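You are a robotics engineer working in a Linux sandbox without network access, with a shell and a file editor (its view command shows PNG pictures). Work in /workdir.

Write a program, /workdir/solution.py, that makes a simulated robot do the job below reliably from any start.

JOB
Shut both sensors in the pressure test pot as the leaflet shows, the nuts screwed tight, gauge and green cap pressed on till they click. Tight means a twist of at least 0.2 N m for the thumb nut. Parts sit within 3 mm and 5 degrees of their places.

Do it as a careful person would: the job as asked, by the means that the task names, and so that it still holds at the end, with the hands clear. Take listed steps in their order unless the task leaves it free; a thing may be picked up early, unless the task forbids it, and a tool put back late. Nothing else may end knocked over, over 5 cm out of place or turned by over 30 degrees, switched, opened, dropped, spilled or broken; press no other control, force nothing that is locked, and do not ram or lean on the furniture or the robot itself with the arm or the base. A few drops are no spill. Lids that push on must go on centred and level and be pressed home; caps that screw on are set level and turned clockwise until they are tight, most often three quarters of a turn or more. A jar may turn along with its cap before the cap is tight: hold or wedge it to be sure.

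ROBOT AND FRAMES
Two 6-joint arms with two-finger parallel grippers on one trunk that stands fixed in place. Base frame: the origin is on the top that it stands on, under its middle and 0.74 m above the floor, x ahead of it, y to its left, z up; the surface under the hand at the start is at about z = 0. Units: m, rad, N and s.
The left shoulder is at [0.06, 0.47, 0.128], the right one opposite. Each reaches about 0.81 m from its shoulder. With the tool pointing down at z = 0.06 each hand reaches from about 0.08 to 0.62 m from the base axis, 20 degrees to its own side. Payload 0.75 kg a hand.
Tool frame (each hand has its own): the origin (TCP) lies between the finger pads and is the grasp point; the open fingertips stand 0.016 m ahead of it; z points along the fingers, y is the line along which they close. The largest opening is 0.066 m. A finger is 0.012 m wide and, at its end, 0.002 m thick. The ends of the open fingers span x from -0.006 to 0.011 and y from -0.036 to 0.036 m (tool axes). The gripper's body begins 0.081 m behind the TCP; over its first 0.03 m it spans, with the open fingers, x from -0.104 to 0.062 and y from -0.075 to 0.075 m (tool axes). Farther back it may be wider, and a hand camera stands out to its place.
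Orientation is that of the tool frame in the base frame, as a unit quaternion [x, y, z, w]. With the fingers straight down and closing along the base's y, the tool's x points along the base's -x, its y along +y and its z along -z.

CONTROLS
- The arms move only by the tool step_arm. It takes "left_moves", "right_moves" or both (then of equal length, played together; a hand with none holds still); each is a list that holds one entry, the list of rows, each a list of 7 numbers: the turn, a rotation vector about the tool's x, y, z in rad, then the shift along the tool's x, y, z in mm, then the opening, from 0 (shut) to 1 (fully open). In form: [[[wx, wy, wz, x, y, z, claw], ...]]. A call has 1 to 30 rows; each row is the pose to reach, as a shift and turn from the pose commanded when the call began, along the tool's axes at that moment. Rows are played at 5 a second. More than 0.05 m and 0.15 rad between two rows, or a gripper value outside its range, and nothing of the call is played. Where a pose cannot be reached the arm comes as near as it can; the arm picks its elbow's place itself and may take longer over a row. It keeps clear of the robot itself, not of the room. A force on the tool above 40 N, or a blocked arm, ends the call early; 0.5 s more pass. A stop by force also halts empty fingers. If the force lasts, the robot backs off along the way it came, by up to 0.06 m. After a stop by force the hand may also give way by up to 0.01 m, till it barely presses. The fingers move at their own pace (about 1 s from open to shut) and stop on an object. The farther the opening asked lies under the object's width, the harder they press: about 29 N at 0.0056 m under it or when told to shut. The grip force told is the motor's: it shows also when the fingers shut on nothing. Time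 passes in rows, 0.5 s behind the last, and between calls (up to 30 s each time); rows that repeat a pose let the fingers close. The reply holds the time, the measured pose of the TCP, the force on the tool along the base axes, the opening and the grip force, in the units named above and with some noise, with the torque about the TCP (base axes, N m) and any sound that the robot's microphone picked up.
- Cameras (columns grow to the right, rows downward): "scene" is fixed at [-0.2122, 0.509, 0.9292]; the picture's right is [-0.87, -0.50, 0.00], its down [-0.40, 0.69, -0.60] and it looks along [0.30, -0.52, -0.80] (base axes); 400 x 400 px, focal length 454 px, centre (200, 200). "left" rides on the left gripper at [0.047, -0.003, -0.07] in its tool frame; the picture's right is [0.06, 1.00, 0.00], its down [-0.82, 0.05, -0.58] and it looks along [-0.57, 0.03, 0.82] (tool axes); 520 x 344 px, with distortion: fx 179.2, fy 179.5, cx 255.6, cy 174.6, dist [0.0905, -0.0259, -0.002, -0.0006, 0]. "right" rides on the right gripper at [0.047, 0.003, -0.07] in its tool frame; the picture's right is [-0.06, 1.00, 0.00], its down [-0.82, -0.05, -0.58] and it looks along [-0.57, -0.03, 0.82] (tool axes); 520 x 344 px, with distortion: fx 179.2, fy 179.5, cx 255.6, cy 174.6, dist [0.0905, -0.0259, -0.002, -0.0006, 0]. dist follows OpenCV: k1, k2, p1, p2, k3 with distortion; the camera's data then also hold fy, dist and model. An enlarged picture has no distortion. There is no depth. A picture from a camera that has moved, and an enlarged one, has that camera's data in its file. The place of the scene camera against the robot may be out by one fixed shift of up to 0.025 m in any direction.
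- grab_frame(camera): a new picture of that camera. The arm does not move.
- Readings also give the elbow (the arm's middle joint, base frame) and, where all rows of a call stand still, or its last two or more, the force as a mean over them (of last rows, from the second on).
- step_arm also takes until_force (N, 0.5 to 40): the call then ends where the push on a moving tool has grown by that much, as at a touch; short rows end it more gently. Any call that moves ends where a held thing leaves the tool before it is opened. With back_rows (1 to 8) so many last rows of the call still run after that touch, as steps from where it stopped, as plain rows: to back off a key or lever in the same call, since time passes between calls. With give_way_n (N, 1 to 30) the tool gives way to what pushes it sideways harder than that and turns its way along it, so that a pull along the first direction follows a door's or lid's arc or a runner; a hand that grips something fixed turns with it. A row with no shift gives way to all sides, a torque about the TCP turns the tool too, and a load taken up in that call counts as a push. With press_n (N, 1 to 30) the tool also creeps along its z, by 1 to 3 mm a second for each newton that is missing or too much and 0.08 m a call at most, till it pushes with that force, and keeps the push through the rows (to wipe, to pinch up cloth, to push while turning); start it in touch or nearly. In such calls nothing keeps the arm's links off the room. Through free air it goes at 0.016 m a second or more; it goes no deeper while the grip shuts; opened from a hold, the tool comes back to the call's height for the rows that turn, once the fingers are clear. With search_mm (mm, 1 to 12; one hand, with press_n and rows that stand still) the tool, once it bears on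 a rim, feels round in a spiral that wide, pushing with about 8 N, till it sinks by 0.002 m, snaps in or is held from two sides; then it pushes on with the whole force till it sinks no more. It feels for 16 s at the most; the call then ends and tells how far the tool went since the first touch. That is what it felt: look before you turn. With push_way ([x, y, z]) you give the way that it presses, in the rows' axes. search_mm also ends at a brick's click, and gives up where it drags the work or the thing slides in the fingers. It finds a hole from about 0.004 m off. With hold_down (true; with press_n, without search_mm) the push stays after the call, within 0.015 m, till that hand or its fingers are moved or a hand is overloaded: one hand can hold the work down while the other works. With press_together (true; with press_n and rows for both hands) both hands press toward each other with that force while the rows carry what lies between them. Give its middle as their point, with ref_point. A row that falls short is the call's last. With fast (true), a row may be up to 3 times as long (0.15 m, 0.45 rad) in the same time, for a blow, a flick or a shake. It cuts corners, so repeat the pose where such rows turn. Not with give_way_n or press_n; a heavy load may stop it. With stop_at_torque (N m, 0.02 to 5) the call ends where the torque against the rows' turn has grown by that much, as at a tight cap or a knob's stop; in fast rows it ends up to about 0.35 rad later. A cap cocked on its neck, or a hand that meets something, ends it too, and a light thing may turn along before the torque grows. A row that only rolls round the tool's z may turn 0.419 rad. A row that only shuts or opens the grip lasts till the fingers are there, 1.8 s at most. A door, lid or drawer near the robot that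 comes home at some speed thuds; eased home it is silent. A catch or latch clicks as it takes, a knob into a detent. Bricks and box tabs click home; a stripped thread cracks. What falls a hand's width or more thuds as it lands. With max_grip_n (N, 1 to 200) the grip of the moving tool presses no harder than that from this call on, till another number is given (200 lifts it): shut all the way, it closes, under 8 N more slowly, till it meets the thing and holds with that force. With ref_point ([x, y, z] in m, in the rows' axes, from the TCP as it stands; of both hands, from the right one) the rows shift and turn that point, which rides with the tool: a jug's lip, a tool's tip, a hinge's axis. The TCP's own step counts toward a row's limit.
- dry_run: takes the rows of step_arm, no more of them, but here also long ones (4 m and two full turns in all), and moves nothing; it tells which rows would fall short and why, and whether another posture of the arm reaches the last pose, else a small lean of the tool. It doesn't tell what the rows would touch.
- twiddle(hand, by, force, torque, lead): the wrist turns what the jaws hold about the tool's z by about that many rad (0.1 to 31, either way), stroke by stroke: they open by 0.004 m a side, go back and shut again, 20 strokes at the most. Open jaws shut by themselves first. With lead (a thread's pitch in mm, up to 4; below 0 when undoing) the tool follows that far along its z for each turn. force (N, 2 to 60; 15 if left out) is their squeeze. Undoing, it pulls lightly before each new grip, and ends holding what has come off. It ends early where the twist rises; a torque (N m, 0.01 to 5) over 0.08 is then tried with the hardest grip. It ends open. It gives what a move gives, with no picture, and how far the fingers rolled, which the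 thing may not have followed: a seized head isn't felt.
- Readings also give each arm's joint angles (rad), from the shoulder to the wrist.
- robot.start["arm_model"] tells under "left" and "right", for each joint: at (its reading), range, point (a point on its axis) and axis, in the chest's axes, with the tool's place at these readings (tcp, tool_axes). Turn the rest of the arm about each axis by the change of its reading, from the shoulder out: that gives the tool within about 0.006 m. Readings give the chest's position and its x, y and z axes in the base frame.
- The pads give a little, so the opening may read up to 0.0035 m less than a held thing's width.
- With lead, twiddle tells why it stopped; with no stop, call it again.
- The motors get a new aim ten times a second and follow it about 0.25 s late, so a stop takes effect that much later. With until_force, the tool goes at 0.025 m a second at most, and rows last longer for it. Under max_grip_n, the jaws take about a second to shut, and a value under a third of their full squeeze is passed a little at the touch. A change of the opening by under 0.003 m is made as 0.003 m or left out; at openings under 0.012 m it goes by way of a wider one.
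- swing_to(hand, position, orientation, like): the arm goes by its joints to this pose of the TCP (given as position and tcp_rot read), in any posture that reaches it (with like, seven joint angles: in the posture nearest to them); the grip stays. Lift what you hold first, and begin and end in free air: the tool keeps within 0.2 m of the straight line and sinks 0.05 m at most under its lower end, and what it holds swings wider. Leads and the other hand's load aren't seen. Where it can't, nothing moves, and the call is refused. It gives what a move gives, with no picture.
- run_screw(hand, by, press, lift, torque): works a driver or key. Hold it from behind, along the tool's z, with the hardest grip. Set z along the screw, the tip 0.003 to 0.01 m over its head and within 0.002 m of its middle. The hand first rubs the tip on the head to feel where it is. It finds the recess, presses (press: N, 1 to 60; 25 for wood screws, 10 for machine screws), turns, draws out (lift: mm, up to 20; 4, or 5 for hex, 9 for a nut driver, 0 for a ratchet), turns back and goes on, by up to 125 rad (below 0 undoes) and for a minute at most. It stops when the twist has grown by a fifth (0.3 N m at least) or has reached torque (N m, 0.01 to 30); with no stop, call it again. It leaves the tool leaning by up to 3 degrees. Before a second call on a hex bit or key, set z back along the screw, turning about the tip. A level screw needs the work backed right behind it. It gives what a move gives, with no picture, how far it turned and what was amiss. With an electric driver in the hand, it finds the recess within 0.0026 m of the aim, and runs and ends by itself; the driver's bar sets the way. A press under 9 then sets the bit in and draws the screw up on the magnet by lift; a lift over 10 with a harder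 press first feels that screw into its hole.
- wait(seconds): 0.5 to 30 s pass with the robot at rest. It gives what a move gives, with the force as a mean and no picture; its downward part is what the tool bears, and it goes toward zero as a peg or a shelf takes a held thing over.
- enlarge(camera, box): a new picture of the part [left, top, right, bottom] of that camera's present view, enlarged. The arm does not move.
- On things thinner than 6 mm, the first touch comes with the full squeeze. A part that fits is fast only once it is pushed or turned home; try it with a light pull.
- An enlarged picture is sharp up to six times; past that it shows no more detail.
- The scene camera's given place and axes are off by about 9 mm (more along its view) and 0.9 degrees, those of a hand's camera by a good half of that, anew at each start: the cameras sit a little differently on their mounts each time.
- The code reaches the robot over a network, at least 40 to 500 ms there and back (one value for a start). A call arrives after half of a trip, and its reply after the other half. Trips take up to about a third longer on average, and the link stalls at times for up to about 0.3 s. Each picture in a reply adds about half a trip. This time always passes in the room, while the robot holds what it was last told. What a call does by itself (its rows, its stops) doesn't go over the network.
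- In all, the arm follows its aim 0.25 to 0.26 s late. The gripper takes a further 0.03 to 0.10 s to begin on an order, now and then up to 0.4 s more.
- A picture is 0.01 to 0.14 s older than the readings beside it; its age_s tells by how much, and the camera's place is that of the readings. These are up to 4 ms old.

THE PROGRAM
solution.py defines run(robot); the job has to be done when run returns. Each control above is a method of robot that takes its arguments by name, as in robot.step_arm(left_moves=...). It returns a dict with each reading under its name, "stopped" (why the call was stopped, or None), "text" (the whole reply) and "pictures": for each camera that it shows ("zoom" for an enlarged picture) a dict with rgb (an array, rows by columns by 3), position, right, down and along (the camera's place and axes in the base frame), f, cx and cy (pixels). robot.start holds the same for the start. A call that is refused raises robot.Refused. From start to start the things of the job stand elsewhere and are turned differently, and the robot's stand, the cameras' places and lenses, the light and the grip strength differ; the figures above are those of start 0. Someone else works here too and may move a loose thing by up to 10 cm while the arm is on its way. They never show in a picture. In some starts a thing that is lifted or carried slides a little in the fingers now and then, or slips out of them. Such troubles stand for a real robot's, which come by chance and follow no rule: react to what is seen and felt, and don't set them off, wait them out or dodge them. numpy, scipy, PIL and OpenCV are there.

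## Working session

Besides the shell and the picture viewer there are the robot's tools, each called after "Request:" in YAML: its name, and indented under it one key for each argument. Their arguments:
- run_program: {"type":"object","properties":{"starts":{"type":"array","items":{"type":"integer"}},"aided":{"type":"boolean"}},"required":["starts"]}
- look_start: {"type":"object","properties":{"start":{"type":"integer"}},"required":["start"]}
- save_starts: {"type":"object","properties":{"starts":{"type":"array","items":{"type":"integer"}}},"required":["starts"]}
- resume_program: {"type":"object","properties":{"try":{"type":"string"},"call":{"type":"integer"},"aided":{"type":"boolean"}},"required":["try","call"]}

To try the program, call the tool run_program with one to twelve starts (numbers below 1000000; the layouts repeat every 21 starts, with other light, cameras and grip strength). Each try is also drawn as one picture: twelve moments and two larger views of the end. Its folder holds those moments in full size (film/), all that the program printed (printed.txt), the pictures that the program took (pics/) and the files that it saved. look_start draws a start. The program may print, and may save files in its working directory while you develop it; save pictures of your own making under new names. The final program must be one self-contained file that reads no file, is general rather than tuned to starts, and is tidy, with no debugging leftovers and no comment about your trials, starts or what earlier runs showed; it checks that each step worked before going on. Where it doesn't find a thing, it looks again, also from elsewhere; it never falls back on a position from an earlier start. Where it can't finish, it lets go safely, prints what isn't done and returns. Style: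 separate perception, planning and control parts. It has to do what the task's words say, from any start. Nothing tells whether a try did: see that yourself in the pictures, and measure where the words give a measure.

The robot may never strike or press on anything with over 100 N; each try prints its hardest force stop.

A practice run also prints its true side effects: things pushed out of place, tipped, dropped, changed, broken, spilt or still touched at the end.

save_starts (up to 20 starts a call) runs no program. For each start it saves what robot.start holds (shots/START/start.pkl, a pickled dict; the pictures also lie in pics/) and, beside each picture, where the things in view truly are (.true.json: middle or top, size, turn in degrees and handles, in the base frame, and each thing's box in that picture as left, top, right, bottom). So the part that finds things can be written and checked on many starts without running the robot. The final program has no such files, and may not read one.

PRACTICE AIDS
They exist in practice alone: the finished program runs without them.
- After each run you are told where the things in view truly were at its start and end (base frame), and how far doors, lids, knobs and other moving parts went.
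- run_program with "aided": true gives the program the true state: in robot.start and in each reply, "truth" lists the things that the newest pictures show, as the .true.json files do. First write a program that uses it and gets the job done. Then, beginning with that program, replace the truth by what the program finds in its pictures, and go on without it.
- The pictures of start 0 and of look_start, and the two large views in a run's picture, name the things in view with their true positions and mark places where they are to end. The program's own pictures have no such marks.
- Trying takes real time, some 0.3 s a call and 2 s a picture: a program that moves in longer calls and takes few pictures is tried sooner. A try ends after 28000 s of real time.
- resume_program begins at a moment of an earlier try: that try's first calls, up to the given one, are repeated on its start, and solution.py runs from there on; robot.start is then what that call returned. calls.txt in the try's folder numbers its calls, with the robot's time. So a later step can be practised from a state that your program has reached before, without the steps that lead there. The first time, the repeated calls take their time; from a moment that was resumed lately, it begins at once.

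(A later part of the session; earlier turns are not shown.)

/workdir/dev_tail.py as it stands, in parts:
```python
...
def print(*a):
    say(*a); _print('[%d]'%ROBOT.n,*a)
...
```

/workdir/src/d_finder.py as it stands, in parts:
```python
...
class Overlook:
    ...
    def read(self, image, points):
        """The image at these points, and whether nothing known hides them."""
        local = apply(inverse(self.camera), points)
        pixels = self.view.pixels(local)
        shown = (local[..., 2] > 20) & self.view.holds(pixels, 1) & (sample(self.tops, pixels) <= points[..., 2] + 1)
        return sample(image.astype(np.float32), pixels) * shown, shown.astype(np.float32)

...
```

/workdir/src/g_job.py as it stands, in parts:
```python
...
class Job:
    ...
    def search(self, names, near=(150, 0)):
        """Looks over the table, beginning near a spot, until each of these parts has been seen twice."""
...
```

```bash
cd /workdir && for s in 0 3 5 8; do echo "#### $s"; sed '/===== press on the cap/,$d' runs/054_start$s/log.txt | grep 'identify\|set aside\|Trouble\|pick\|tamp' | grep -v 'pick.*\(seal\|barrel\|lid\|cradle\)' | cut -c1-230; done
```

```text
#### 0
[50|122s] tamp lower seal [1.68 0.4  5.16] 6.7
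[70|164s] Trouble: the lower seal is not seen in its place
[107|236s] pick sensor 1 right at [  70.15 -175.39   69.76] lean 0 to [219.64 -22.64  32.62]
[123|271s] Trouble: INJECTED sensor 1 at [  80. -162.  126.]
[137|305s] identify sensor 1 True 4 lead [  67.78 -171.17   26.23] at [  79.48 -161.67   49.69] tilt 0 sil 0.33 196/4/t0 194/4/t0 -72/1/t30 truth [([0.041, -0.19, 0.038], 0), ([0.08, -0.161, 0.05], 0)]
[137|305s] pick sensor 1 right at [  78.61 -158.4    81.27] lean 0 to [219.6  -22.98  32.63]
[179|394s] pick sensor 2 right at [  38.6  -188.38   69.8 ] lean 0 to [199.57 -22.76  32.73]
[194|425s] Trouble: INJECTED sensor 2 at [  90. -107.  147.]
[208|457s] identify sensor 2 True 4 lead [  90.62 -107.87   33.8 ] at [  90.71 -107.69   33.22] tilt 0 sil 0.28 178/4/t0 truth [([0.092, -0.107, 0.034], 0), ([0.22, -0.022, 0.067], 0)]
[208|457s] pick sensor 2 right at [  90.12 -104.31   64.79] lean 0 to [199.57 -22.83  32.75]
[234|518s] Trouble: the sensor 2 is not down
[358|770s] pick nut 1 right at [ 292.78 -354.25   19.01] lean 0 to [272.13 -22.87 120.43]
[373|799s] Trouble: INJECTED nut 1 at [ 307. -323.   72.]
[385|831s] identify nut 1 True 3 lead [ 307.63 -321.6     7.5 ] at [ 307.72 -321.87    5.63] tilt 1 sil 2.03 111/3/t1 109/3/t0 107/3/t0 107/3/t1 106/3/t0 105/3/t0 73/3/t179 63/3/t46 truth [([0.216, -0.366, 0.008], 0), ([0.164, -0.
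[385|831s] pick nut 1 right at [ 304.14 -321.42   17.66] lean 1 to [272.34 -22.93 120.44]
[464|997s] pick nut 2 right at [ 223.   -367.99   17.91] lean 15 to [180.72  30.27 120.81]
[480|1033s] Trouble: INJECTED nut 2 at [ 262. -260.  206.]
[492|1063s] identify nut 2 True 3 lead [ 301.23 -281.28   12.47] at [ 299.41 -281.01   10.68] tilt 90 sil 1.74 142/3/t90 55/3/t89 38/1/t15 30/3/t34 27/2/t11 14/2/t30 8/2/t81 1/2/t29 truth [([0.299, -0.28, 0.012], 90), ([0.164, -0.
[492|1063s] pick nut 2 right at [ 308.97 -284.98   17.15] lean 30 to [180.76  30.12 120.8 ]
[570|1232s] pick nut 3 right at [ 170.26 -368.79   17.03] lean 22 to [180.04 -79.37 120.74]
[587|1272s] Trouble: INJECTED nut 3 at [ 190. -307.  137.]
[616|1354s] identify nut 3 True 3 lead [ 405.43 -508.83    9.99] at [ 407.52 -510.07    4.7 ] tilt 179 sil 1.70 141/3/t179 141/3/t179 138/3/t179 136/3/t179 135/3/t179 122/3/t1 121/3/t1 31/3/t162 truth [([0.177, 0.029, 0.129], 0), 
[616|1354s] pick nut 3 right at [ 401.26 -499.8     9.41] lean 45 to [315.3  64.7  12.3]
[640|1448s] set aside nut 3 [308.35  69.61  11.49] tilt 90 {'centre': [0.309, 0.072, 0.012], 'yaw': 45.0, 'tilt': 90, 'foot_top_z': [-0.005, 0.028]}
[640|1448s] pick nut 3 left at [301.91  75.84  19.38] lean 60 to [179.99 -79.44 120.75]
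[842|1914s] pick gauge right at [  81.87 -257.69   44.51] lean 1 to [206.63 -27.69 131.65]
[857|1944s] Trouble: INJECTED gauge at [ 110. -184.  134.]
[872|1981s] identify gauge True 4 lead [ 154.94 -131.71   21.51] at [ 152.73 -137.66   17.23] tilt 45 sil 1.01 142/4/t45 truth [([0.153, -0.136, 0.017], 45)]
[872|1981s] pick gauge right at [ 154.51 -141.56   30.19] lean 25 to [206.59 -27.7  131.65]
[901|2049s] Trouble: the gauge is not down
#### 3
[75|168s] Trouble: the cradle is not where it was
[89|203s] identify cradle True 4 lead [ 88.77 280.82  32.1 ] at [ 93.36 278.19  10.66] tilt 0 sil 1.53 500/4/t0 499/4/t0 499/4/t0 179/4/t179 178/4/t179 178/4/t179 16/1/t144 -109/1/t49 truth [([0.097, 0.279, 0.01], 0)]
[126|288s] pick sensor 1 right at [  84.07 -178.07   70.14] lean 0 to [214.57  -7.7   32.99]
[142|318s] Trouble: INJECTED sensor 1 at [ 112. -124.  142.]
[156|347s] identify sensor 1 True 4 lead [ 89.87 -90.96   5.85] at [ 89.59 -92.39   5.63] tilt 90 sil 0.73 169/4/t90 truth [([0.049, -0.171, 0.038], 0), ([0.09, -0.09, 0.006], 90)]
[156|347s] pick sensor 1 right at [ 76.17 -94.05  17.17] lean 0 to [ 345.   -104.      5.85]
[179|436s] set aside sensor 1 [345.1  -70.15   4.77] tilt 89 {'centre': [0.345, -0.069, 0.006], 'yaw': 180.0, 'tilt': 90, 'foot_top_z': [0.0, 0.012]}
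[179|436s] pick sensor 1 left at [345.07 -39.88  12.48] lean 44 to [214.21  -8.12  33.02]
[217|509s] pick sensor 2 right at [  50.22 -170.78   69.66] lean 0 to [194.14  -9.64  33.04]
[233|541s] Trouble: INJECTED sensor 2 at [  80. -118.  141.]
[247|571s] identify sensor 2 True 4 lead [ 129.26 -107.68    5.85] at [ 127.91 -105.36    5.55] tilt 90 sil 0.74 195/4/t90 119/4/t90 truth [([0.128, -0.103, 0.006], 90), ([0.214, -0.007, 0.067], 0)]
[247|571s] pick sensor 2 right at [ 112.28 -125.43   17.82] lean 45 to [ 345. -105.    0.]
[270|666s] set aside sensor 2 [345. -70.  34.] tilt 0 {'centre': [0.345, -0.069, 0.034], 'yaw': -136.0, 'tilt': 0, 'foot_top_z': [0.0, 0.068]}
[270|666s] pick sensor 2 right at [347.47 -67.53  65.56] lean 0 to [194.09  -9.8   33.05]
[359|821s] tamp upper seal [ 1.15 -1.16  3.06] 3.0
[374|844s] tamped [ 0.22 -0.4   0.26]
[404|894s] pick nut 1 right at [ 141.83 -337.04   15.74] lean 30 to [265.98  -3.27 121.06]
[419|924s] Trouble: INJECTED nut 1 at [ 155. -284.  102.]
[433|956s] identify nut 1 True 4 lead [ 157.16 -286.15    7.5 ] at [ 156.63 -286.35    7.2 ] tilt 2 sil 2.04 100/4/t2 99/4/t1 96/4/t2 95/4/t1 94/4/t2 88/4/t1 77/4/t179 18/3/t59 truth [([0.155, -0.284, 0.008], 0), ([0.186, -0.368, 
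[433|956s] pick nut 1 right at [ 163.65 -285.02   17.86] lean 15 to [266.11  -3.36 121.04]
[448|990s] Trouble: something has slipped from the right hand
[464|1024s] identify nut 1 True 4 lead [288.51 -23.42   9.99] at [287.28 -26.4   11.82] tilt 90 sil 1.09 65/3/t90 10/1/t79 -2/1/t103 -7/1/t119 -14/0/t67 -27/0/t38 -29/0/t68 -34/0/t90 truth [([0.287, -0.025, 0.012], 90), ([0.186, -
[464|1024s] pick nut 1 right at [299.06 -21.72  21.35] lean 34 to [266.11  -3.46 121.02]
[541|1179s] pick nut 2 right at [ 195.39 -367.01   17.08] lean 22 to [172.59  39.5  121.  ]
[556|1209s] Trouble: INJECTED nut 2 at [ 239. -202.  209.]
[568|1236s] identify nut 2 True 3 lead [ 453.14 -354.05   12.47] at [ 458.38 -358.31    5.85] tilt 180 sil 1.59 120/3/t180 118/3/t180 118/3/t180 115/3/t180 102/3/t0 101/3/t0 49/3/t68 47/3/t47 truth [([0.269, -0.007, 0.129], 0), ([
[568|1236s] pick nut 2 right at [ 463.1  -363.71   15.38] lean 45 to [345.   -7.5  12.3]
[592|1336s] set aside nut 2 [345.06   0.87  12.88] tilt 90 {'centre': [0.345, 0.002, 0.012], 'yaw': 180.0, 'tilt': 90, 'foot_top_z': [-0.005, 0.028]}
[592|1336s] pick nut 2 left at [345.09   7.61  22.15] lean 45 to [172.6   39.55 120.98]
[677|1501s] pick nut 3 right at [ 291.89 -344.45   19.6 ] lean 0 to [178.22 -69.31 120.98]
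[694|1534s] Trouble: INJECTED nut 3 at [ 282. -222.  123.]
[708|1564s] identify nut 3 True 4 lead [ 283.95 -222.81    7.5 ] at [ 282.98 -223.4     6.73] tilt 1 sil 1.58 122/4/t1 122/4/t1 119/4/t1 118/4/t1 117/4/t1 114/4/t1 80/4/t179 78/4/t179 truth [([0.266, -0.006, 0.129], 0), ([0.169, 0
[708|1564s] pick nut 3 right at [ 279.62 -221.93   18.74] lean 1 to [178.09 -69.39 120.96]
[904|1958s] pick gauge right at [  46.74 -255.11   44.74] lean 0 to [205.17 -13.63 131.87]
[919|1982s] Trouble: INJECTED gauge at [  66. -191.   73.]
[933|2017s] identify gauge True 4 lead [  67.26 -189.25   37.26] at [  67.11 -189.65   37.1 ] tilt 1 sil 1.75 183/4/t1 truth [([0.067, -0.187, 0.038], 0)]
[933|2017s] pick gauge right at [  64.17 -191.77   55.15] lean 1 to [205.06 -13.55 131.87]
#### 5
[58|141s] Trouble: the cradle is not where it was
[69|171s] identify cradle True 3 lead [  6.2  278.62  35.78] at [  4.12 274.7   12.26] tilt 1 sil 1.46 377/3/t1 377/3/t1 377/3/t1 146/3/t179 144/3/t179 144/3/t179 30/1/t143 -233/0/t45 truth [([0.009, 0.274, 0.01], 0)]
[100|237s] pick sensor 1 right at [  39.88 -180.17   70.52] lean 15 to [255.52  -7.14  32.  ]
[116|270s] Trouble: INJECTED sensor 1 at [  67. -134.  140.]
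[130|302s] identify sensor 1 True 4 lead [  72.35 -122.68   38.98] at [  71.86 -114.68   41.16] tilt 24 sil 0.37 154/4/t24 truth [([0.012, -0.171, 0.038], 0), ([0.076, -0.115, 0.042], 24)]
[130|302s] pick sensor 1 right at [  75.16 -102.58   68.49] lean 9 to [255.67  -7.23  32.09]
[166|377s] pick sensor 2 right at [   8.58 -166.47   69.36] lean 0 to [236.09  -2.7   32.22]
[181|407s] Trouble: INJECTED sensor 2 at [  25. -140.  136.]
[195|440s] identify sensor 2 True 4 lead [  24.31 -139.76   41.85] at [  25.34 -139.65   49.18] tilt 0 sil 0.34 147/4/t0 truth [([0.03, -0.14, 0.05], 0), ([0.259, -0.007, 0.067], 0)]
[195|440s] pick sensor 2 right at [  26.33 -136.21   80.73] lean 0 to [236.08  -2.73  32.26]
[318|672s] pick nut 1 right at [ 183.81 -354.25   17.38] lean 22 to [306.26 -19.41 120.03]
[333|703s] Trouble: INJECTED nut 1 at [ 251. -212.  121.]
[345|731s] identify nut 1 True 3 lead [ 405.86 -349.76   13.71] at [ 410.15 -355.98    7.28] tilt 180 sil 1.67 128/3/t180 127/3/t180 113/3/t0 112/3/t0 108/3/t0 48/3/t12 43/3/t48 17/2/t158 truth [([0.127, -0.361, 0.008], 0), ([0.33
[345|731s] pick nut 1 right at [ 399.22 -350.92   11.94] lean 45 to [129.7 -99.7  12.3]
[369|826s] set aside nut 1 [ 134.57 -104.49   11.57] tilt 89 {'centre': [0.139, -0.104, 0.012], 'yaw': 45.0, 'tilt': 90, 'foot_top_z': [-0.005, 0.028]}
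[369|826s] pick nut 1 right at [ 139.24 -109.27   20.87] lean 44 to [306.45 -19.45 120.08]
[452|1007s] pick nut 2 right at [ 335.28 -337.66   19.55] lean 15 to [230.01  52.58 120.08]
[468|1047s] Trouble: INJECTED nut 2 at [ 353. -150.  165.]
[482|1079s] identify nut 2 True 4 lead [ 351.75 -142.58    7.5 ] at [ 351.08 -142.96    6.06] tilt 1 sil 1.95 126/4/t1 125/4/t1 124/4/t1 123/4/t1 122/4/t1 121/4/t1 98/4/t179 64/3/t47 truth [([0.127, -0.361, 0.008], 0), ([0.355, -0
[482|1079s] pick nut 2 right at [ 351.09 -143.24   18.53] lean 14 to [229.77  52.82 120.06]
[564|1253s] pick nut 3 right at [ 130.51 -353.98   14.71] lean 38 to [205.39 -48.7  120.48]
[582|1295s] Trouble: INJECTED nut 3 at [ 171. -195.  143.]
[596|1328s] identify nut 3 True 4 lead [ 357.66 -170.16   11.23] at [ 359.14 -169.73    6.17] tilt 0 sil 1.95 134/4/t0 133/4/t0 132/4/t0 130/4/t0 128/4/t0 126/4/t0 96/4/t180 61/3/t45 truth [([0.363, -0.169, 0.008], 0), ([0.235, 0.
[596|1328s] pick nut 3 right at [ 360.04 -166.29   18.21] lean 0 to [205.15 -48.46 120.48]
[793|1752s] pick gauge right at [   2.93 -249.3    45.3 ] lean 15 to [248.04  -5.05 131.16]
[810|1790s] Trouble: INJECTED gauge at [ 73. -92. 115.]
[824|1823s] identify gauge True 4 lead [ 75.78 -91.28  21.51] at [ 73.13 -92.07  21.25] tilt 1 sil 1.79 219/4/t1 truth [([0.077, -0.091, 0.022], 0)]
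[824|1823s] pick gauge right at [ 78.08 -97.48  37.79] lean 16 to [248.11  -5.16 131.17]
#### 8
[106|224s] pick sensor 1 left at [259.02 181.34  69.67] lean 0 to [144.61  -5.07  33.21]
[122|253s] Trouble: INJECTED sensor 1 at [220.  86. 161.]
[136|282s] identify sensor 1 True 4 lead [219.53  86.49  32.31] at [220.74  85.77  33.21] tilt 0 sil 0.41 144/4/t0 truth [([0.294, 0.179, 0.038], 0), ([0.224, 0.088, 0.034], 0)]
[136|282s] pick sensor 1 left at [220.88  86.14  65.18] lean 15 to [144.49  -5.47  33.22]
[179|358s] pick sensor 2 left at [291.02 171.78  69.88] lean 0 to [163.83  -1.04  33.16]
[194|385s] Trouble: INJECTED sensor 2 at [284. 147. 158.]
[208|415s] identify sensor 2 True 4 lead [284.32 143.37  42.2 ] at [283.03 142.85  49.12] tilt 0 sil 0.28 172/4/t0 169/4/t0 truth [([0.286, 0.147, 0.05], 0), ([0.149, -0.003, 0.067], 0)]
[208|415s] pick sensor 2 left at [282.44 139.34  80.67] lean 0 to [163.74  -1.24  33.18]
[252|501s] Trouble: the barrel is not where it was
[263|527s] identify barrel True 3 lead [ 168.24 -304.51   45.  ] at [ 168.28 -304.25   44.42] tilt 0 sil 2.04 137/3/t0 134/3/t0 -59/0/t90 -72/0/t23 -74/0/t90 -76/0/t90 -88/0/t90 -89/0/t90 truth [([0.176, -0.302, 0.045], 0)]
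[357|693s] pick nut 1 left at [147.35 302.7   19.78] lean 0 to [ 93.88 -17.85 121.44]
[372|718s] Trouble: INJECTED nut 1 at [151. 288.  69.]
[387|755s] identify nut 1 True 4 lead [114.02 226.82   7.5 ] at [113.3  227.33   7.12] tilt 0 sil 1.81 136/4/t0 136/4/t0 131/4/t0 128/4/t1 128/4/t0 128/4/t2 99/4/t180 93/4/t179 truth [([0.188, 0.235, 0.008], 0), ([0.115, 0.229, 0.
[387|755s] pick nut 1 left at [115.09 230.33  19.18] lean 0 to [ 93.81 -17.95 121.43]
[487|931s] pick nut 2 left at [190.56 236.78  18.32] lean 15 to [188.2  -46.06 121.21]
[503|960s] Trouble: INJECTED nut 2 at [212.  74. 139.]
[521|1000s] identify nut 2 True 4 lead [143.89 290.43   7.5 ] at [143.76 290.89   7.66] tilt 180 sil 1.67 135/4/t180 134/4/t180 132/4/t180 109/4/t1 101/4/t0 98/4/t0 95/4/t1 7/2/t156 truth [([0.146, 0.294, 0.008], 180), ([-0.08, 0.
[521|1000s] pick nut 2 left at [135.67 281.96  12.31] lean 45 to [310.  -27.5  12.3]
[546|1097s] set aside nut 2 [308.29 -35.82  11.23] tilt 91 {'centre': [0.313, -0.033, 0.012], 'yaw': 1.0, 'tilt': 90, 'foot_top_z': [-0.005, 0.028]}
[546|1097s] pick nut 2 right at [308.33 -42.71  20.39] lean 46 to [188.01 -46.2  121.21]
[630|1261s] pick nut 3 left at [-85.15 312.93  20.13] lean 0 to [173.57  58.69 121.38]
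[653|1308s] Trouble: INJECTED nut 3 at [-51. 210. 122.]
[666|1339s] identify nut 3 True 3 lead [-47.94 212.58   7.5 ] at [-46.72 209.76   8.25] tilt 0 sil 1.97 121/3/t0 120/3/t0 119/3/t0 118/3/t1 118/3/t1 113/3/t1 87/3/t180 86/3/t180 truth [([0.192, -0.045, 0.129], 0), ([-0.045, 0.211,
[666|1339s] pick nut 3 left at [-49.87 211.1   20.34] lean 0 to [174.04  58.34 121.36]
[891|1772s] pick gauge left at [297.89 255.69  44.41] lean 0 to [151.36   3.19 132.51]
[907|1799s] Trouble: INJECTED gauge at [295. 237.  71.]
[921|1833s] identify gauge True 4 lead [294.79 235.8   37.78] at [294.63 235.88  37.2 ] tilt 0 sil 1.77 258/4/t0 252/4/t0 truth [([0.298, 0.241, 0.038], 0)]
[921|1833s] pick gauge left at [295.52 239.1   55.26] lean 0 to [151.3    3.28 132.5 ]
```

```bash
cd /workdir && cat m.sh; sed -n '/\[887|/,/\[913|/p' runs/054_start5/log.txt | cut -c1-200; ls runs/054_start5 | grep 'fit_\(89\|90\|91\)'; ./m.sh 054_start5 3 899 901 902 907 908 911 912; cat lab.py | head -60
```

```text
#!/bin/bash
# m.sh run cols n1 n2 ... : montage of fit pictures (f) or raw (prefix r)
python3 - "$@" <<'PY'
import sys,cv2,glob,numpy as np
sys.path.insert(0,'/workdir')
if any(a[0]=='r' for a in sys.argv[3:]):
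    from lab import replay
    R={n:r.get('file') for n,k,kw,r in replay(sys.argv[1])}
run=glob.glob('/workdir/runs/%s*'%sys.argv[1])[0]; cols=int(sys.argv[2]); ims=[]
for a in sys.argv[3:]:
    f=R[int(a[1:])] if a[0]=='r' else '%s/fit_%03d.jpg'%(run,int(a))
    im=cv2.imread(f); im=np.zeros((347,520,3),np.uint8) if im is None else im; im=cv2.resize(im,(520,347)) if im.shape[:2]!=(347,520) else im
    im=(255*(im/255.)**0.75).astype(np.uint8); cv2.putText(im,a,(3,14),0,0.5,(0,255,255),1); ims.append(im)
while len(ims)%cols: ims.append(ims[0]*0)
cv2.imwrite('/workdir/v/a.png',np.vstack([np.hstack(ims[i:i+cols]) for i in range(0,len(ims),cols)]))
PY
[887|1960s] identify cap True 4 lead [ 129.63 -181.84    6.7 ] at [ 129.51 -181.39    6.84] tilt 0 sil 1.64 122/4/t0 122/4/t0 120/4/t1 120/4/t1 119/4/t0 119/4/t0 -12/2/t79 -22/2/t101 truth [([0.134, -
[887|1960s] pick cap right at [ 125.41 -179.92   21.16] lean 30 to [159.5   16.86  23.34]
[891|1978s]   look right cap:79/1.00/1
[894|1982s]   look right cap:92/0.99/0
[899|1990s]   look right cap:60/0.95/0
[899|1990s] held: width 11.8 vs plan [-0.91  0.17  0.02  0.39 -0.18  0.5 ]
[901|1996s]   look right base:205/0.59/2 cap:28/0.46/2
[902|1996s]   look left base:267/0.70/1 !cap:13/0.23/3 !gauge:24/0.17/0
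[902|1996s] inspect cap [ 1.21  3.47 22.04] tilt 3.81 change [-4.07  0.   -0.11 -3.11  1.09 -3.48]
[907|2006s]   look right base:199/0.58/1 cap:23/0.65/1
[908|2006s]   look left base:264/0.73/1 !cap:18/0.22/11 !gauge:24/0.21/0
[908|2006s] inspect cap [-1.37  4.02 16.38] tilt 4.66 change [-1.78 -4.27 -0.26 -2.97  0.98 -0.85]
[910|2012s]   peck cap [0.17 0.08 7.22] F [0.9, -1.8, -1.7]
[911|2012s]   look right base:180/0.61/1 cap:26/0.58/4
[912|2012s]   look left base:256/0.68/1 cap:14/1.00/4 !gauge:24/0.17/0
[912|2012s] inspect cap [ 3.6  -4.73  8.45] tilt 5.62 change [ 4.34  3.48 -0.51  5.7   1.59  1.23]
[913|2015s]   push 8 [array([  3.19, -10.58,  -0.45])] miss [-10.64  -0.51  -6.9 ] 2.13 deg F [-1.3, 6.8, 13.9] 
fit_891.jpg
fit_894.jpg
fit_899.jpg
fit_901.jpg
fit_902.jpg
fit_907.jpg
fit_908.jpg
fit_911.jpg
fit_912.jpg
# offline helpers around the src parts
import pickle, glob, os, sys, time
for _f in sorted(glob.glob('/workdir/src/*.py')): exec(compile(open(_f).read(),_f,'exec'))
np.set_printoptions(precision=2,suppress=True,linewidth=170)
TN={'test pot base':'base','lower seal':'lower seal','upper seal':'upper seal','sensor cradle':'cradle','clear barrel':'barrel','pot lid':'lid','thumb nut':'nut','pressure gauge':'gauge','inlet cap':'cap','finished sensor':'sensor','sensor holder':'holder'}
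def truth_poses(truths):
    P={}
    for tr in truths:
        for t in tr or []:
            if t['name'] not in TN: continue
            k=TN[t['name']]; c=np.array(t['centre'])*1000
            T=shift(c[0],c[1],t['foot_top_z'][0]*1000)@turn(z=t['yaw']*DEG)
            if k=='base': T=T@shift(y=15)
            same=[n for n in P if kind_of(n)==k]
            if any(length(P[n][:2,3]-T[:2,3])<8 for n in same): continue
            P[k+(' %d'%(len(same)+1) if k in('nut','sensor') else '')]=T
    return P
def draw(rgb,fits,scale=1):
    im=cv2.resize(rgb,None,fx=scale,fy=scale,interpolation=cv2.INTER_CUBIC)
    for f in fits:
        if not hasattr(f,'outline'): continue
        for p,ok in zip(f.outline.pixels,f.agreeing):
            cv2.circle(im,tuple(np.round(((p+.5)*scale-.5)*16).astype(int)),12,(0,255,0) if ok else (255,0,255),-1,cv2.LINE_AA,4)
    return im
def sheet(ims,cols,name='v/a.png'):
    h=max(i.shape[0] for i in ims); w=max(i.shape[1] for i in ims)
    ims=[np.pad(i,((0,h-i.shape[0]),(0,w-i.shape[1]),(0,0))) for i in ims]
    while len(ims)%cols: ims.append(ims[0]*0)
    cv2.imwrite(name,np.vstack([np.hstack(ims[i:i+cols]) for i in range(0,len(ims),cols)])[...,::-1])
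DM=np.array([1/DEG]*3+[1]*3)
def wire(im,v,Tc,T,shape,col=(0,255,255),sp=3):
    A=inverse(Tc)@T; eye=inverse(A)[:3,3]
    P=apply(A,np.vstack([s.edges(eye,sp)[0] for s in shape.solids])); P=P[P[:,2]>5]
    for p in v.pixels(P):
        if abs(p).max()<3000: cv2.circle(im,tuple(np.round(p*16).astype(int)),8,col,-1,cv2.LINE_AA,4)
    return im
def load_cp(path):
    st=pickle.load(open(path,'rb')); B=Belief(st['start']); B.__dict__.update(st['belief']); B.parts={n:SHAPES[kind_of(n)] for n in st['parts']}; B.clutter=[(T,SEAL_REST) for T in st.get('clutter',[])]; return B,st
def replay(run):
    run=sorted(glob.glob('/workdir/runs/%s*'%run))[0]; L=pickle.load(open(run+'/log.pkl','rb'))
    files=sorted(glob.glob(run+'/pics/*_zoom.png'),key=lambda f:int(os.path.basename(f).split('_')[0])); E=[x for x in L if x[1]=='enlarge']
    for x,f in zip(E,files[len(files)-len(E):]): x[3]['file']=f
    return L
def picture(r):
    p=dict(r['pictures']['zoom']); p['rgb']=cv2.imread(r['file'])[...,::-1].copy(); return p
def gam(rgb,g=.6): return (255*(np.clip(rgb,0,255)/255)**g).astype(np.uint8)
import types as _t; _M=_t.ModuleType('<run_path>'); _M.__dict__.update(globals()); sys.modules['<run_path>']=_M
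```

View /workdir/v/a.png

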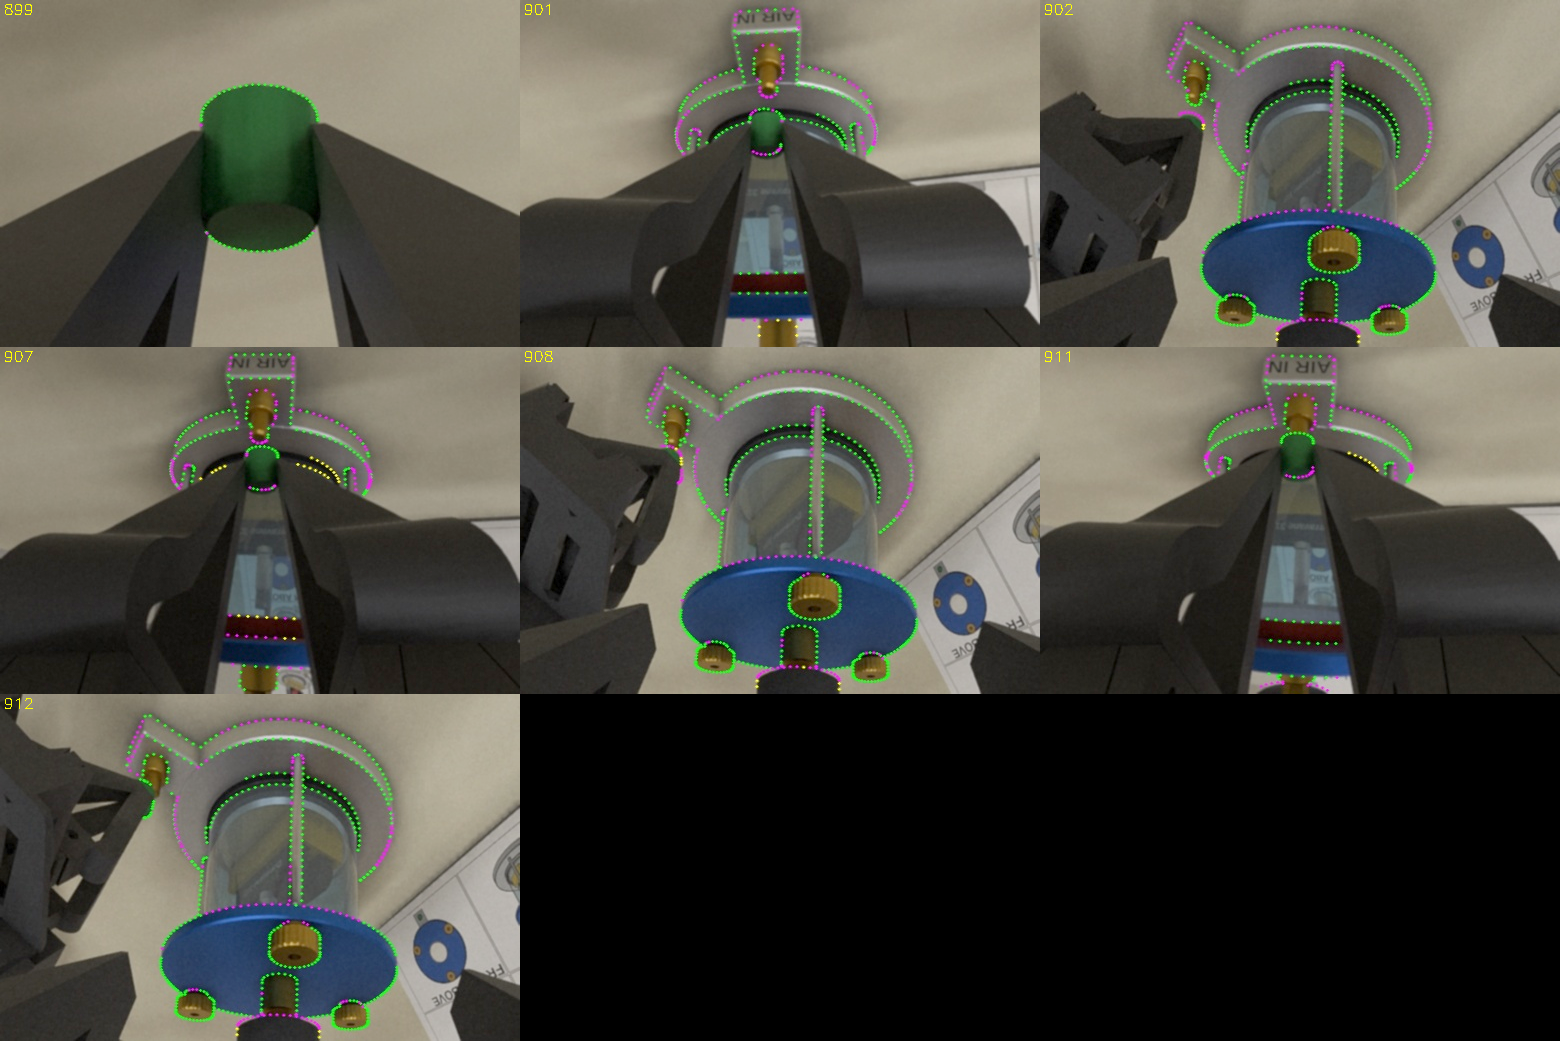

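```bash
cd /workdir && python3 - <<'EOF'
import glob,re,numpy as np
num=r'-?\d+\.?\d*(?:e-?\d+)?'
ch={}; last={}; pushes={}
for f in sorted(glob.glob('runs/048_*/log.txt')+glob.glob('runs/051_*/log.txt')+glob.glob('runs/054_*/log.txt')):
    L=open(f).read().split('\n'); prev=None
    for i,l in enumerate(L):
        m=re.search(r'inspect (\D+?)( \d)? \[(.*?)\] tilt (\S+) change \[(.*?)\]',l)
        if m:
            o=np.array(re.findall(num,m[3]),float); c=np.array(re.findall(num,m[5]),float); k=m[1]
            ch.setdefault(k,[]).append((np.hypot(c[0],c[1]),np.linalg.norm(c[3:]),f[5:16],l[:12])); prev=(k,o)
        if ('] release' in l or 'push 8' in l) and prev: last.setdefault(prev[0],[]).append((np.hypot(*prev[1][:2]),f[5:16])); prev=None
        m=re.search(r'push \d+ \[array\(\[(.*?)\]',l)
        if m: o=np.array(re.findall(num,m[1]),float); pushes.setdefault('p',[]).append((round(np.hypot(*o[:2]),1),o[2],f[5:16]))
for k,v in ch.items():
    a=np.array([x[:2] for x in v]); print(k,len(v),'rot',np.percentile(a[:,0],[50,90,99]).round(1),'pos',np.percentile(a[:,1],[50,90,99]).round(1),[(round(x[0],1),round(x[1],1),x[2],x[3]) for x in sorted(v,key=lambda x:-x[1])[:3]])
for k,v in last.items(): print(k,[(round(a,1),b) for a,b in sorted(v)[-4:]])
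print(sorted(pushes['p'])[-20:]); print(sorted(pushes['p'],key=lambda x:x[1])[:14])
EOF
```

```text
lower seal 48 rot [0.5 0.8 1.8] pos [ 2.2  4.2 10.3] [(np.float64(2.4), np.float64(14.3), '051_start45', '[69|138s] in'), (np.float64(1.0), np.float64(5.8), '048_start35', '[37|74s] ins'), (np.float64(0.9), np.float64(4.8), '054_start5/', '[37|94s] ins')]
cradle 75 rot [0.3 1.  3.6] pos [1.1 1.6 2.6] [(np.float64(3.8), np.float64(2.9), '048_start31', '[65|124s] in'), (np.float64(0.6), np.float64(2.5), '054_start3/', '[106|258s] i'), (np.float64(0.1), np.float64(2.2), '051_start45', '[129|250s] i')]
sensor 174 rot [0.3 1.1 5.8] pos [ 1.   2.1 17.6] [(np.float64(2.3), np.float64(19.5), '054_start0/', '[262|578s] i'), (np.float64(2.8), np.float64(18.0), '054_start0/', '[234|518s] i'), (np.float64(7.7), np.float64(17.4), '054_start0/', '[246|538s] i')]
barrel 73 rot [0.2 0.4 3.9] pos [0.9 1.7 8.8] [(np.float64(7.5), np.float64(10.4), '051_start50', '[198|372s] i'), (np.float64(2.4), np.float64(8.2), '048_start30', '[210|392s] i'), (np.float64(0.3), np.float64(4.7), '051_start44', '[233|482s] i')]
upper seal 137 rot [0.3 0.7 2.8] pos [0.7 1.4 2.4] [(np.float64(4.3), np.float64(4.0), '048_start34', '[593|999s] i'), (np.float64(2.2), np.float64(2.4), '048_start34', '[488|834s] i'), (np.float64(0.2), np.float64(2.3), '051_start45', '[272|481s] i')]
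lid 72 rot [0.1 0.4 1.6] pos [0.7 1.4 3.1] [(np.float64(0.4), np.float64(4.6), '054_start0/', '[354|763s] i'), (np.float64(0.3), np.float64(2.4), '051_start47', '[236|402s] i'), (np.float64(0.4), np.float64(2.0), '051_start50', '[301|543s] i')]
nut 217 rot [0.3 0.7 4.2] pos [0.8 1.5 5.6] [(np.float64(0.3), np.float64(7.3), '048_start35', '[337|543s] i'), (np.float64(7.9), np.float64(6.8), '054_start0/', '[512|1108s] '), (np.float64(0.3), np.float64(6.0), '048_start35', '[284|468s] i')]
gauge 75 rot [0.1 0.3 1.1] pos [0.7 1.6 4.6] [(np.float64(1.8), np.float64(5.1), '051_start44', '[704|1482s] '), (np.float64(0.4), np.float64(4.4), '054_start8/', '[937|1872s] '), (np.float64(0.3), np.float64(2.0), '054_start0/', '[892|2034s] ')]
cap 72 rot [ 0.2  3.1 11.9] pos [ 0.9  2.6 10.3] [(np.float64(14.8), np.float64(11.9), '054_start5/', '[935|2046s] '), (np.float64(10.7), np.float64(9.6), '054_start5/', '[941|2056s] '), (np.float64(3.2), np.float64(7.5), '054_start5/', '[931|2040s] ')]
lower seal [(np.float64(2.8), '048_start28'), (np.float64(2.9), '051_start41'), (np.float64(3.2), '051_start49'), (np.float64(3.7), '051_start44')]
cradle [(np.float64(0.6), '048_start31'), (np.float64(0.7), '051_start51'), (np.float64(0.8), '048_start30'), (np.float64(0.8), '048_start28')]
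sensor [(np.float64(1.5), '048_start30'), (np.float64(1.5), '054_start8/'), (np.float64(1.5), '051_start50'), (np.float64(19.6), '054_start0/')]
barrel [(np.float64(0.8), '051_start49'), (np.float64(0.9), '054_start3/'), (np.float64(0.9), '051_start51'), (np.float64(1.0), '048_start35')]
upper seal [(np.float64(1.5), '048_start28'), (np.float64(1.8), '048_start31'), (np.float64(1.8), '054_start3/'), (np.float64(2.1), '051_start45')]
lid [(np.float64(1.0), '048_start31'), (np.float64(1.2), '048_start22'), (np.float64(1.2), '054_start5/'), (np.float64(1.6), '054_start8/')]
nut [(np.float64(1.2), '051_start45'), (np.float64(1.2), '048_start34'), (np.float64(1.5), '048_start31'), (np.float64(6.8), '048_start35')]
gauge [(np.float64(0.9), '054_start5/'), (np.float64(1.0), '051_start47'), (np.float64(1.0), '051_start45'), (np.float64(1.2), '048_start28')]
cap [(np.float64(1.4), '051_start47'), (np.float64(1.7), '051_start50'), (np.float64(5.9), '054_start5/'), (np.float64(8.2), '054_start5/')]
[(np.float64(2.1), np.float64(-1.14), '054_start8/'), (np.float64(2.1), np.float64(1.69), '051_start45'), (np.float64(2.1), np.float64(1.78), '051_start43'), (np.float64(2.3), np.float64(-1.58), '048_start28'), (np.float64(2.4), np.float64(-1.69), '048_start28'), (np.float64(2.5), np.float64(0.57), '048_start22'), (np.float64(2.8), np.float64(-2.14), '051_start41'), (np.float64(2.8), np.float64(-0.72), '048_start30'), (np.float64(2.9), np.float64(-2.43), '051_start41'), (np.float64(2.9), np.float64(-0.82), '048_start30'), (np.float64(3.3), np.float64(1.62), '048_start30'), (np.float64(4.7), np.float64(-3.98), '054_start0/'), (np.float64(11.1), np.float64(-0.45), '054_start5/'), (np.float64(20.4), np.float64(-19.26), '054_start5/'), (np.float64(26.0), np.float64(-23.95), '054_start5/'), (np.float64(26.5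), np.float64(-26.73), '054_start5/'), (np.float64(26.8), np.float64(-26.9), '054_start5/'), (np.float64(28.3), np.float64(-29.51), '054_start5/'), (np.float64(28.6), np.float64(-29.68), '054_start5/'), (np.float64(28.8), np.float64(-29.76), '054_start5/')]
[(np.float64(28.8), np.float64(-29.76), '054_start5/'), (np.float64(28.6), np.float64(-29.68), '054_start5/'), (np.float64(28.3), np.float64(-29.51), '054_start5/'), (np.float64(26.8), np.float64(-26.9), '054_start5/'), (np.float64(26.5), np.float64(-26.73), '054_start5/'), (np.float64(26.0), np.float64(-23.95), '054_start5/'), (np.float64(20.4), np.float64(-19.26), '054_start5/'), (np.float64(4.7), np.float64(-3.98), '054_start0/'), (np.float64(1.6), np.float64(-2.85), '051_start47'), (np.float64(1.4), np.float64(-2.82), '048_start26'), (np.float64(2.9), np.float64(-2.43), '051_start41'), (np.float64(2.8), np.float64(-2.14), '051_start41'), (np.float64(2.1), np.float64(-1.85), '051_start20'), (np.float64(0.6), np.float64(-1.8), '051_start47')]
```

```bash
cd /workdir && sed -n '/\[208|/,/\[275|/p' runs/054_start0/log.txt | grep -v 'votes\|stock' | cut -c1-190; sed -n '/\[872|/,/\[924|/p' runs/054_start0/log.txt | grep -v 'votes\|stock'| cut -c1-190;  ./m.sh 054_start0 3 224 230 231 233 234 245 246 261 262
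```

```text
[208|457s] identify sensor 2 True 4 lead [  90.62 -107.87   33.8 ] at [  90.71 -107.69   33.22] tilt 0 sil 0.28 178/4/t0 truth [([0.092, -0.107, 0.034], 0), ([0.22, -0.022, 0.067], 0)]
[208|457s] pick sensor 2 right at [  90.12 -104.31   64.79] lean 0 to [199.57 -22.83  32.75]
[212|478s]   look right sensor 2:196/0.81/3
[215|483s]   look right sensor 2:149/0.83/2
[220|491s]   look right sensor 2:143/0.78/3
[220|491s] held: width 6.8 vs plan [-0.43  0.54 -0.19  0.35 -0.03  0.95]
[222|496s]   look right base:477/0.79/4 sensor 2:78/0.71/1
[223|496s]   look left base:406/0.81/6 sensor 2:66/0.92/4
[223|496s] inspect sensor 2 [  0.38  -0.1  115.53] tilt 1.15 change [-0.06 -0.32  0.04 -0.45 -0.1   0.05]
[226|504s]   look right base:405/0.70/1 sensor 2:72/0.57/0
[227|504s]   look left base:515/0.76/3 sensor 2:42/0.57/2
[227|504s] inspect sensor 2 [ 2.1  -0.93 21.33] tilt 0.15 change [ 0.19 -0.04  0.12 -0.68  0.1   0.1 ]
[231|515s]   peck sensor 2 [-0.61  0.9   9.57] F [1.8, 4.2, 0.5]
[233|518s]   look right base:400/0.76/4 sensor 2:63/0.54/3
[234|518s]   look left base:493/0.76/1 sensor 2:17/0.88/21
[234|518s] inspect sensor 2 [-2.59 17.03  2.68] tilt 2.78 change [  1.6    2.27   1.54   1.75 -17.7    2.97]
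[234|518s] Trouble: the sensor 2 is not down
[234|518s] recover sensor 2 believed [216.61 -20.22  35.36] right truth [([0.2, -0.023, 0.067], 0), ([0.22, -0.022, 0.067], 0)]
[237|522s]   look right !sensor 2:0/0.00/0
[238|522s]   look left sensor 2:43/0.44/1
[239|522s]   look right sensor 2:26/0.69/2
[245|538s]   look right base:520/0.62/2 sensor 2:98/0.60/20
[246|538s]   look left base:410/0.78/2 sensor 2:72/0.46/2
[246|538s] inspect sensor 2 [  2.21 -16.54 110.34] tilt 7.83 change [ 0.79  7.7  -2.3  -1.11 17.38 -0.42]
[250|556s]   look right base:462/0.73/1 sensor 2:90/0.59/1
[251|556s]   look left base:411/0.73/4 sensor 2:69/0.57/4
[251|556s] inspect sensor 2 [ -1.38  -0.34 105.28] tilt 0.16 change [ 0.32 -0.23  0.1  -0.03  0.88  0.05]
[254|564s]   look right base:434/0.66/1 sensor 2:64/0.42/0
[255|564s]   look left base:493/0.73/1 sensor 2:56/0.95/1
[255|564s] inspect sensor 2 [-0.82  2.28 21.92] tilt 5.07 change [ 4.18 -2.88  1.41  0.21  2.67  0.38]
[259|576s]   peck sensor 2 [-0.19 -0.23 10.45] F [-2.7, -4.9, -3.9]
[261|578s]   look right base:460/0.65/2 sensor 2:28/0.79/21
[262|578s]   look left base:485/0.70/1 sensor 2:13/1.00/4
[262|578s] inspect sensor 2 [-0.85 19.61 -0.44] tilt 2.47 change [-1.14  1.98 -0.09  0.73 19.48 -1.03]
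[262|578s] release sensor 2 [-0.85 19.61 -0.44] F [3.7, 7.6, 6.6]
[265|584s]   look right base:491/0.72/0 sensor 2:83/0.60/2
[266|584s]   look left base:493/0.71/1 sensor 2:45/0.93/1
[266|584s] DONE? sensor 2 [-1.04  0.83 -0.25] tilt 0.1 yaw -0.2 truth {'centre': [0.201, -0.021, 0.067], 'yaw': 90.0, 'tilt': 0, 'foot_top_z': [0.033, 0.101]}
[266|584s] CHECKPOINT 17
[266|584s] ===== put in the barrel
[266|584s] pick barrel left at [221.93 340.6   87.24] lean 15 to [209.59 -22.86  19.75]
[272|606s]   look left barrel:151/0.93/6
[275|611s]   look left barrel:143/0.85/1
[872|1981s] identify gauge True 4 lead [ 154.94 -131.71   21.51] at [ 152.73 -137.66   17.23] tilt 45 sil 1.01 142/4/t45 truth [([0.153, -0.136, 0.017], 45)]
[872|1981s] pick gauge right at [ 154.51 -141.56   30.19] lean 25 to [206.59 -27.7  131.65]
[877|2004s]   look right gauge:288/0.85/6
[880|2009s]   look right gauge:303/0.87/1
[889|2028s]   look right gauge:268/0.87/2
[889|2028s] held: width 48.6 vs plan [-0.12 -0.09  1.64 -0.25  0.46 -0.59]
[891|2034s]   look right base:22/0.82/2 gauge:142/0.87/0
[892|2034s]   look left base:220/0.80/0 gauge:66/0.71/4
[892|2034s] inspect gauge [ 0.69  2.15 33.46] tilt 0.55 change [ 0.24  0.13 -0.07  0.37 -1.99 -0.14]
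[895|2040s]   look right base:22/0.82/1 gauge:140/0.88/0
[896|2040s]   look left base:229/0.79/0 gauge:66/0.62/2
[896|2040s] inspect gauge [ 0.98  1.23 17.75] tilt 0.21 change [-0.14  0.13 -0.   -0.23 -1.72  0.36]
[898|2047s]   peck gauge [-0.11 -0.25  8.15] F [-1.2, 2.5, -2.0]
[900|2049s]   look right base:23/0.91/2 gauge:137/0.91/0
[901|2049s]   look left base:237/0.81/0 gauge:60/0.65/2
[901|2049s] inspect gauge [-0.52  0.94  8.35] tilt 0.72 change [ 0.09  0.2   0.14 -0.07 -1.04  0.26]
[901|2049s] Trouble: the gauge is not down
[901|2049s] recover gauge believed [207.52 -27.28 139.98] right truth [([0.207, -0.026, 0.162], 0)]
[904|2053s]   look right gauge:278/0.89/4
[907|2058s]   look right base:25/0.80/0 gauge:143/0.89/0
[908|2058s]   look left base:217/0.85/0 gauge:67/0.73/1
[908|2058s] inspect gauge [ 0.15  1.29 35.08] tilt 0.20 change [ 0.07  0.04  0.04 -0.25 -1.44  0.65]
[911|2063s]   look right base:22/0.91/1 gauge:140/0.88/0
[912|2063s]   look left base:224/0.77/0 gauge:66/0.70/1
[912|2063s] inspect gauge [ 0.55  1.29 18.87] tilt 0.20 change [-0.03  0.13  0.   -0.44 -1.4   0.54]
[914|2070s]   peck gauge [-0.59 -0.51  8.1 ] F [-0.1, 4.0, -1.4]
[916|2072s]   look right base:24/0.83/0 gauge:138/0.86/0
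[917|2072s]   look left base:242/0.79/0 gauge:55/0.60/3
[917|2072s] inspect gauge [-0.05  0.75  1.33] tilt 0.20 change [-0.04  0.09 -0.05 -0.33 -1.6   0.35]
[918|2075s] HEARD snap
[918|2075s]   push 8 [array([-0.32, -1.94, -0.93])] miss [-1.16 -0.01 -1.06] 1.66 deg F [4.6, 13.7, 18.4] snap
[919|2077s]   push 12 [array([ 0.56, -4.69, -3.98])] miss [-3.18 -1.03 -4.26] 3.18 deg F [6.5, 17.9, 21.5] snap
[920|2078s] release gauge [ 0.8  -4.73 -3.65] F [3.8, 2.0, -3.9]
[923|2082s]   look right base:31/0.71/1 gauge:127/0.97/0
[924|2082s]   look left base:242/0.77/1 gauge:84/0.64/1[ WARN:0@0.017] global loadsave.cpp:275 findDecoder imread_('/workdir/runs/054_start0/fit_224.jpg'): can't open/read file: check file path/integrity
[ WARN:0@0.034] global loadsave.cpp:275 findDecoder imread_('/workdir/runs/054_start0/fit_230.jpg'): can't open/read file: check file path/integrity
[ WARN:0@0.043] global loadsave.cpp:275 findDecoder imread_('/workdir/runs/054_start0/fit_231.jpg'): can't open/read file: check file path/integrity
```

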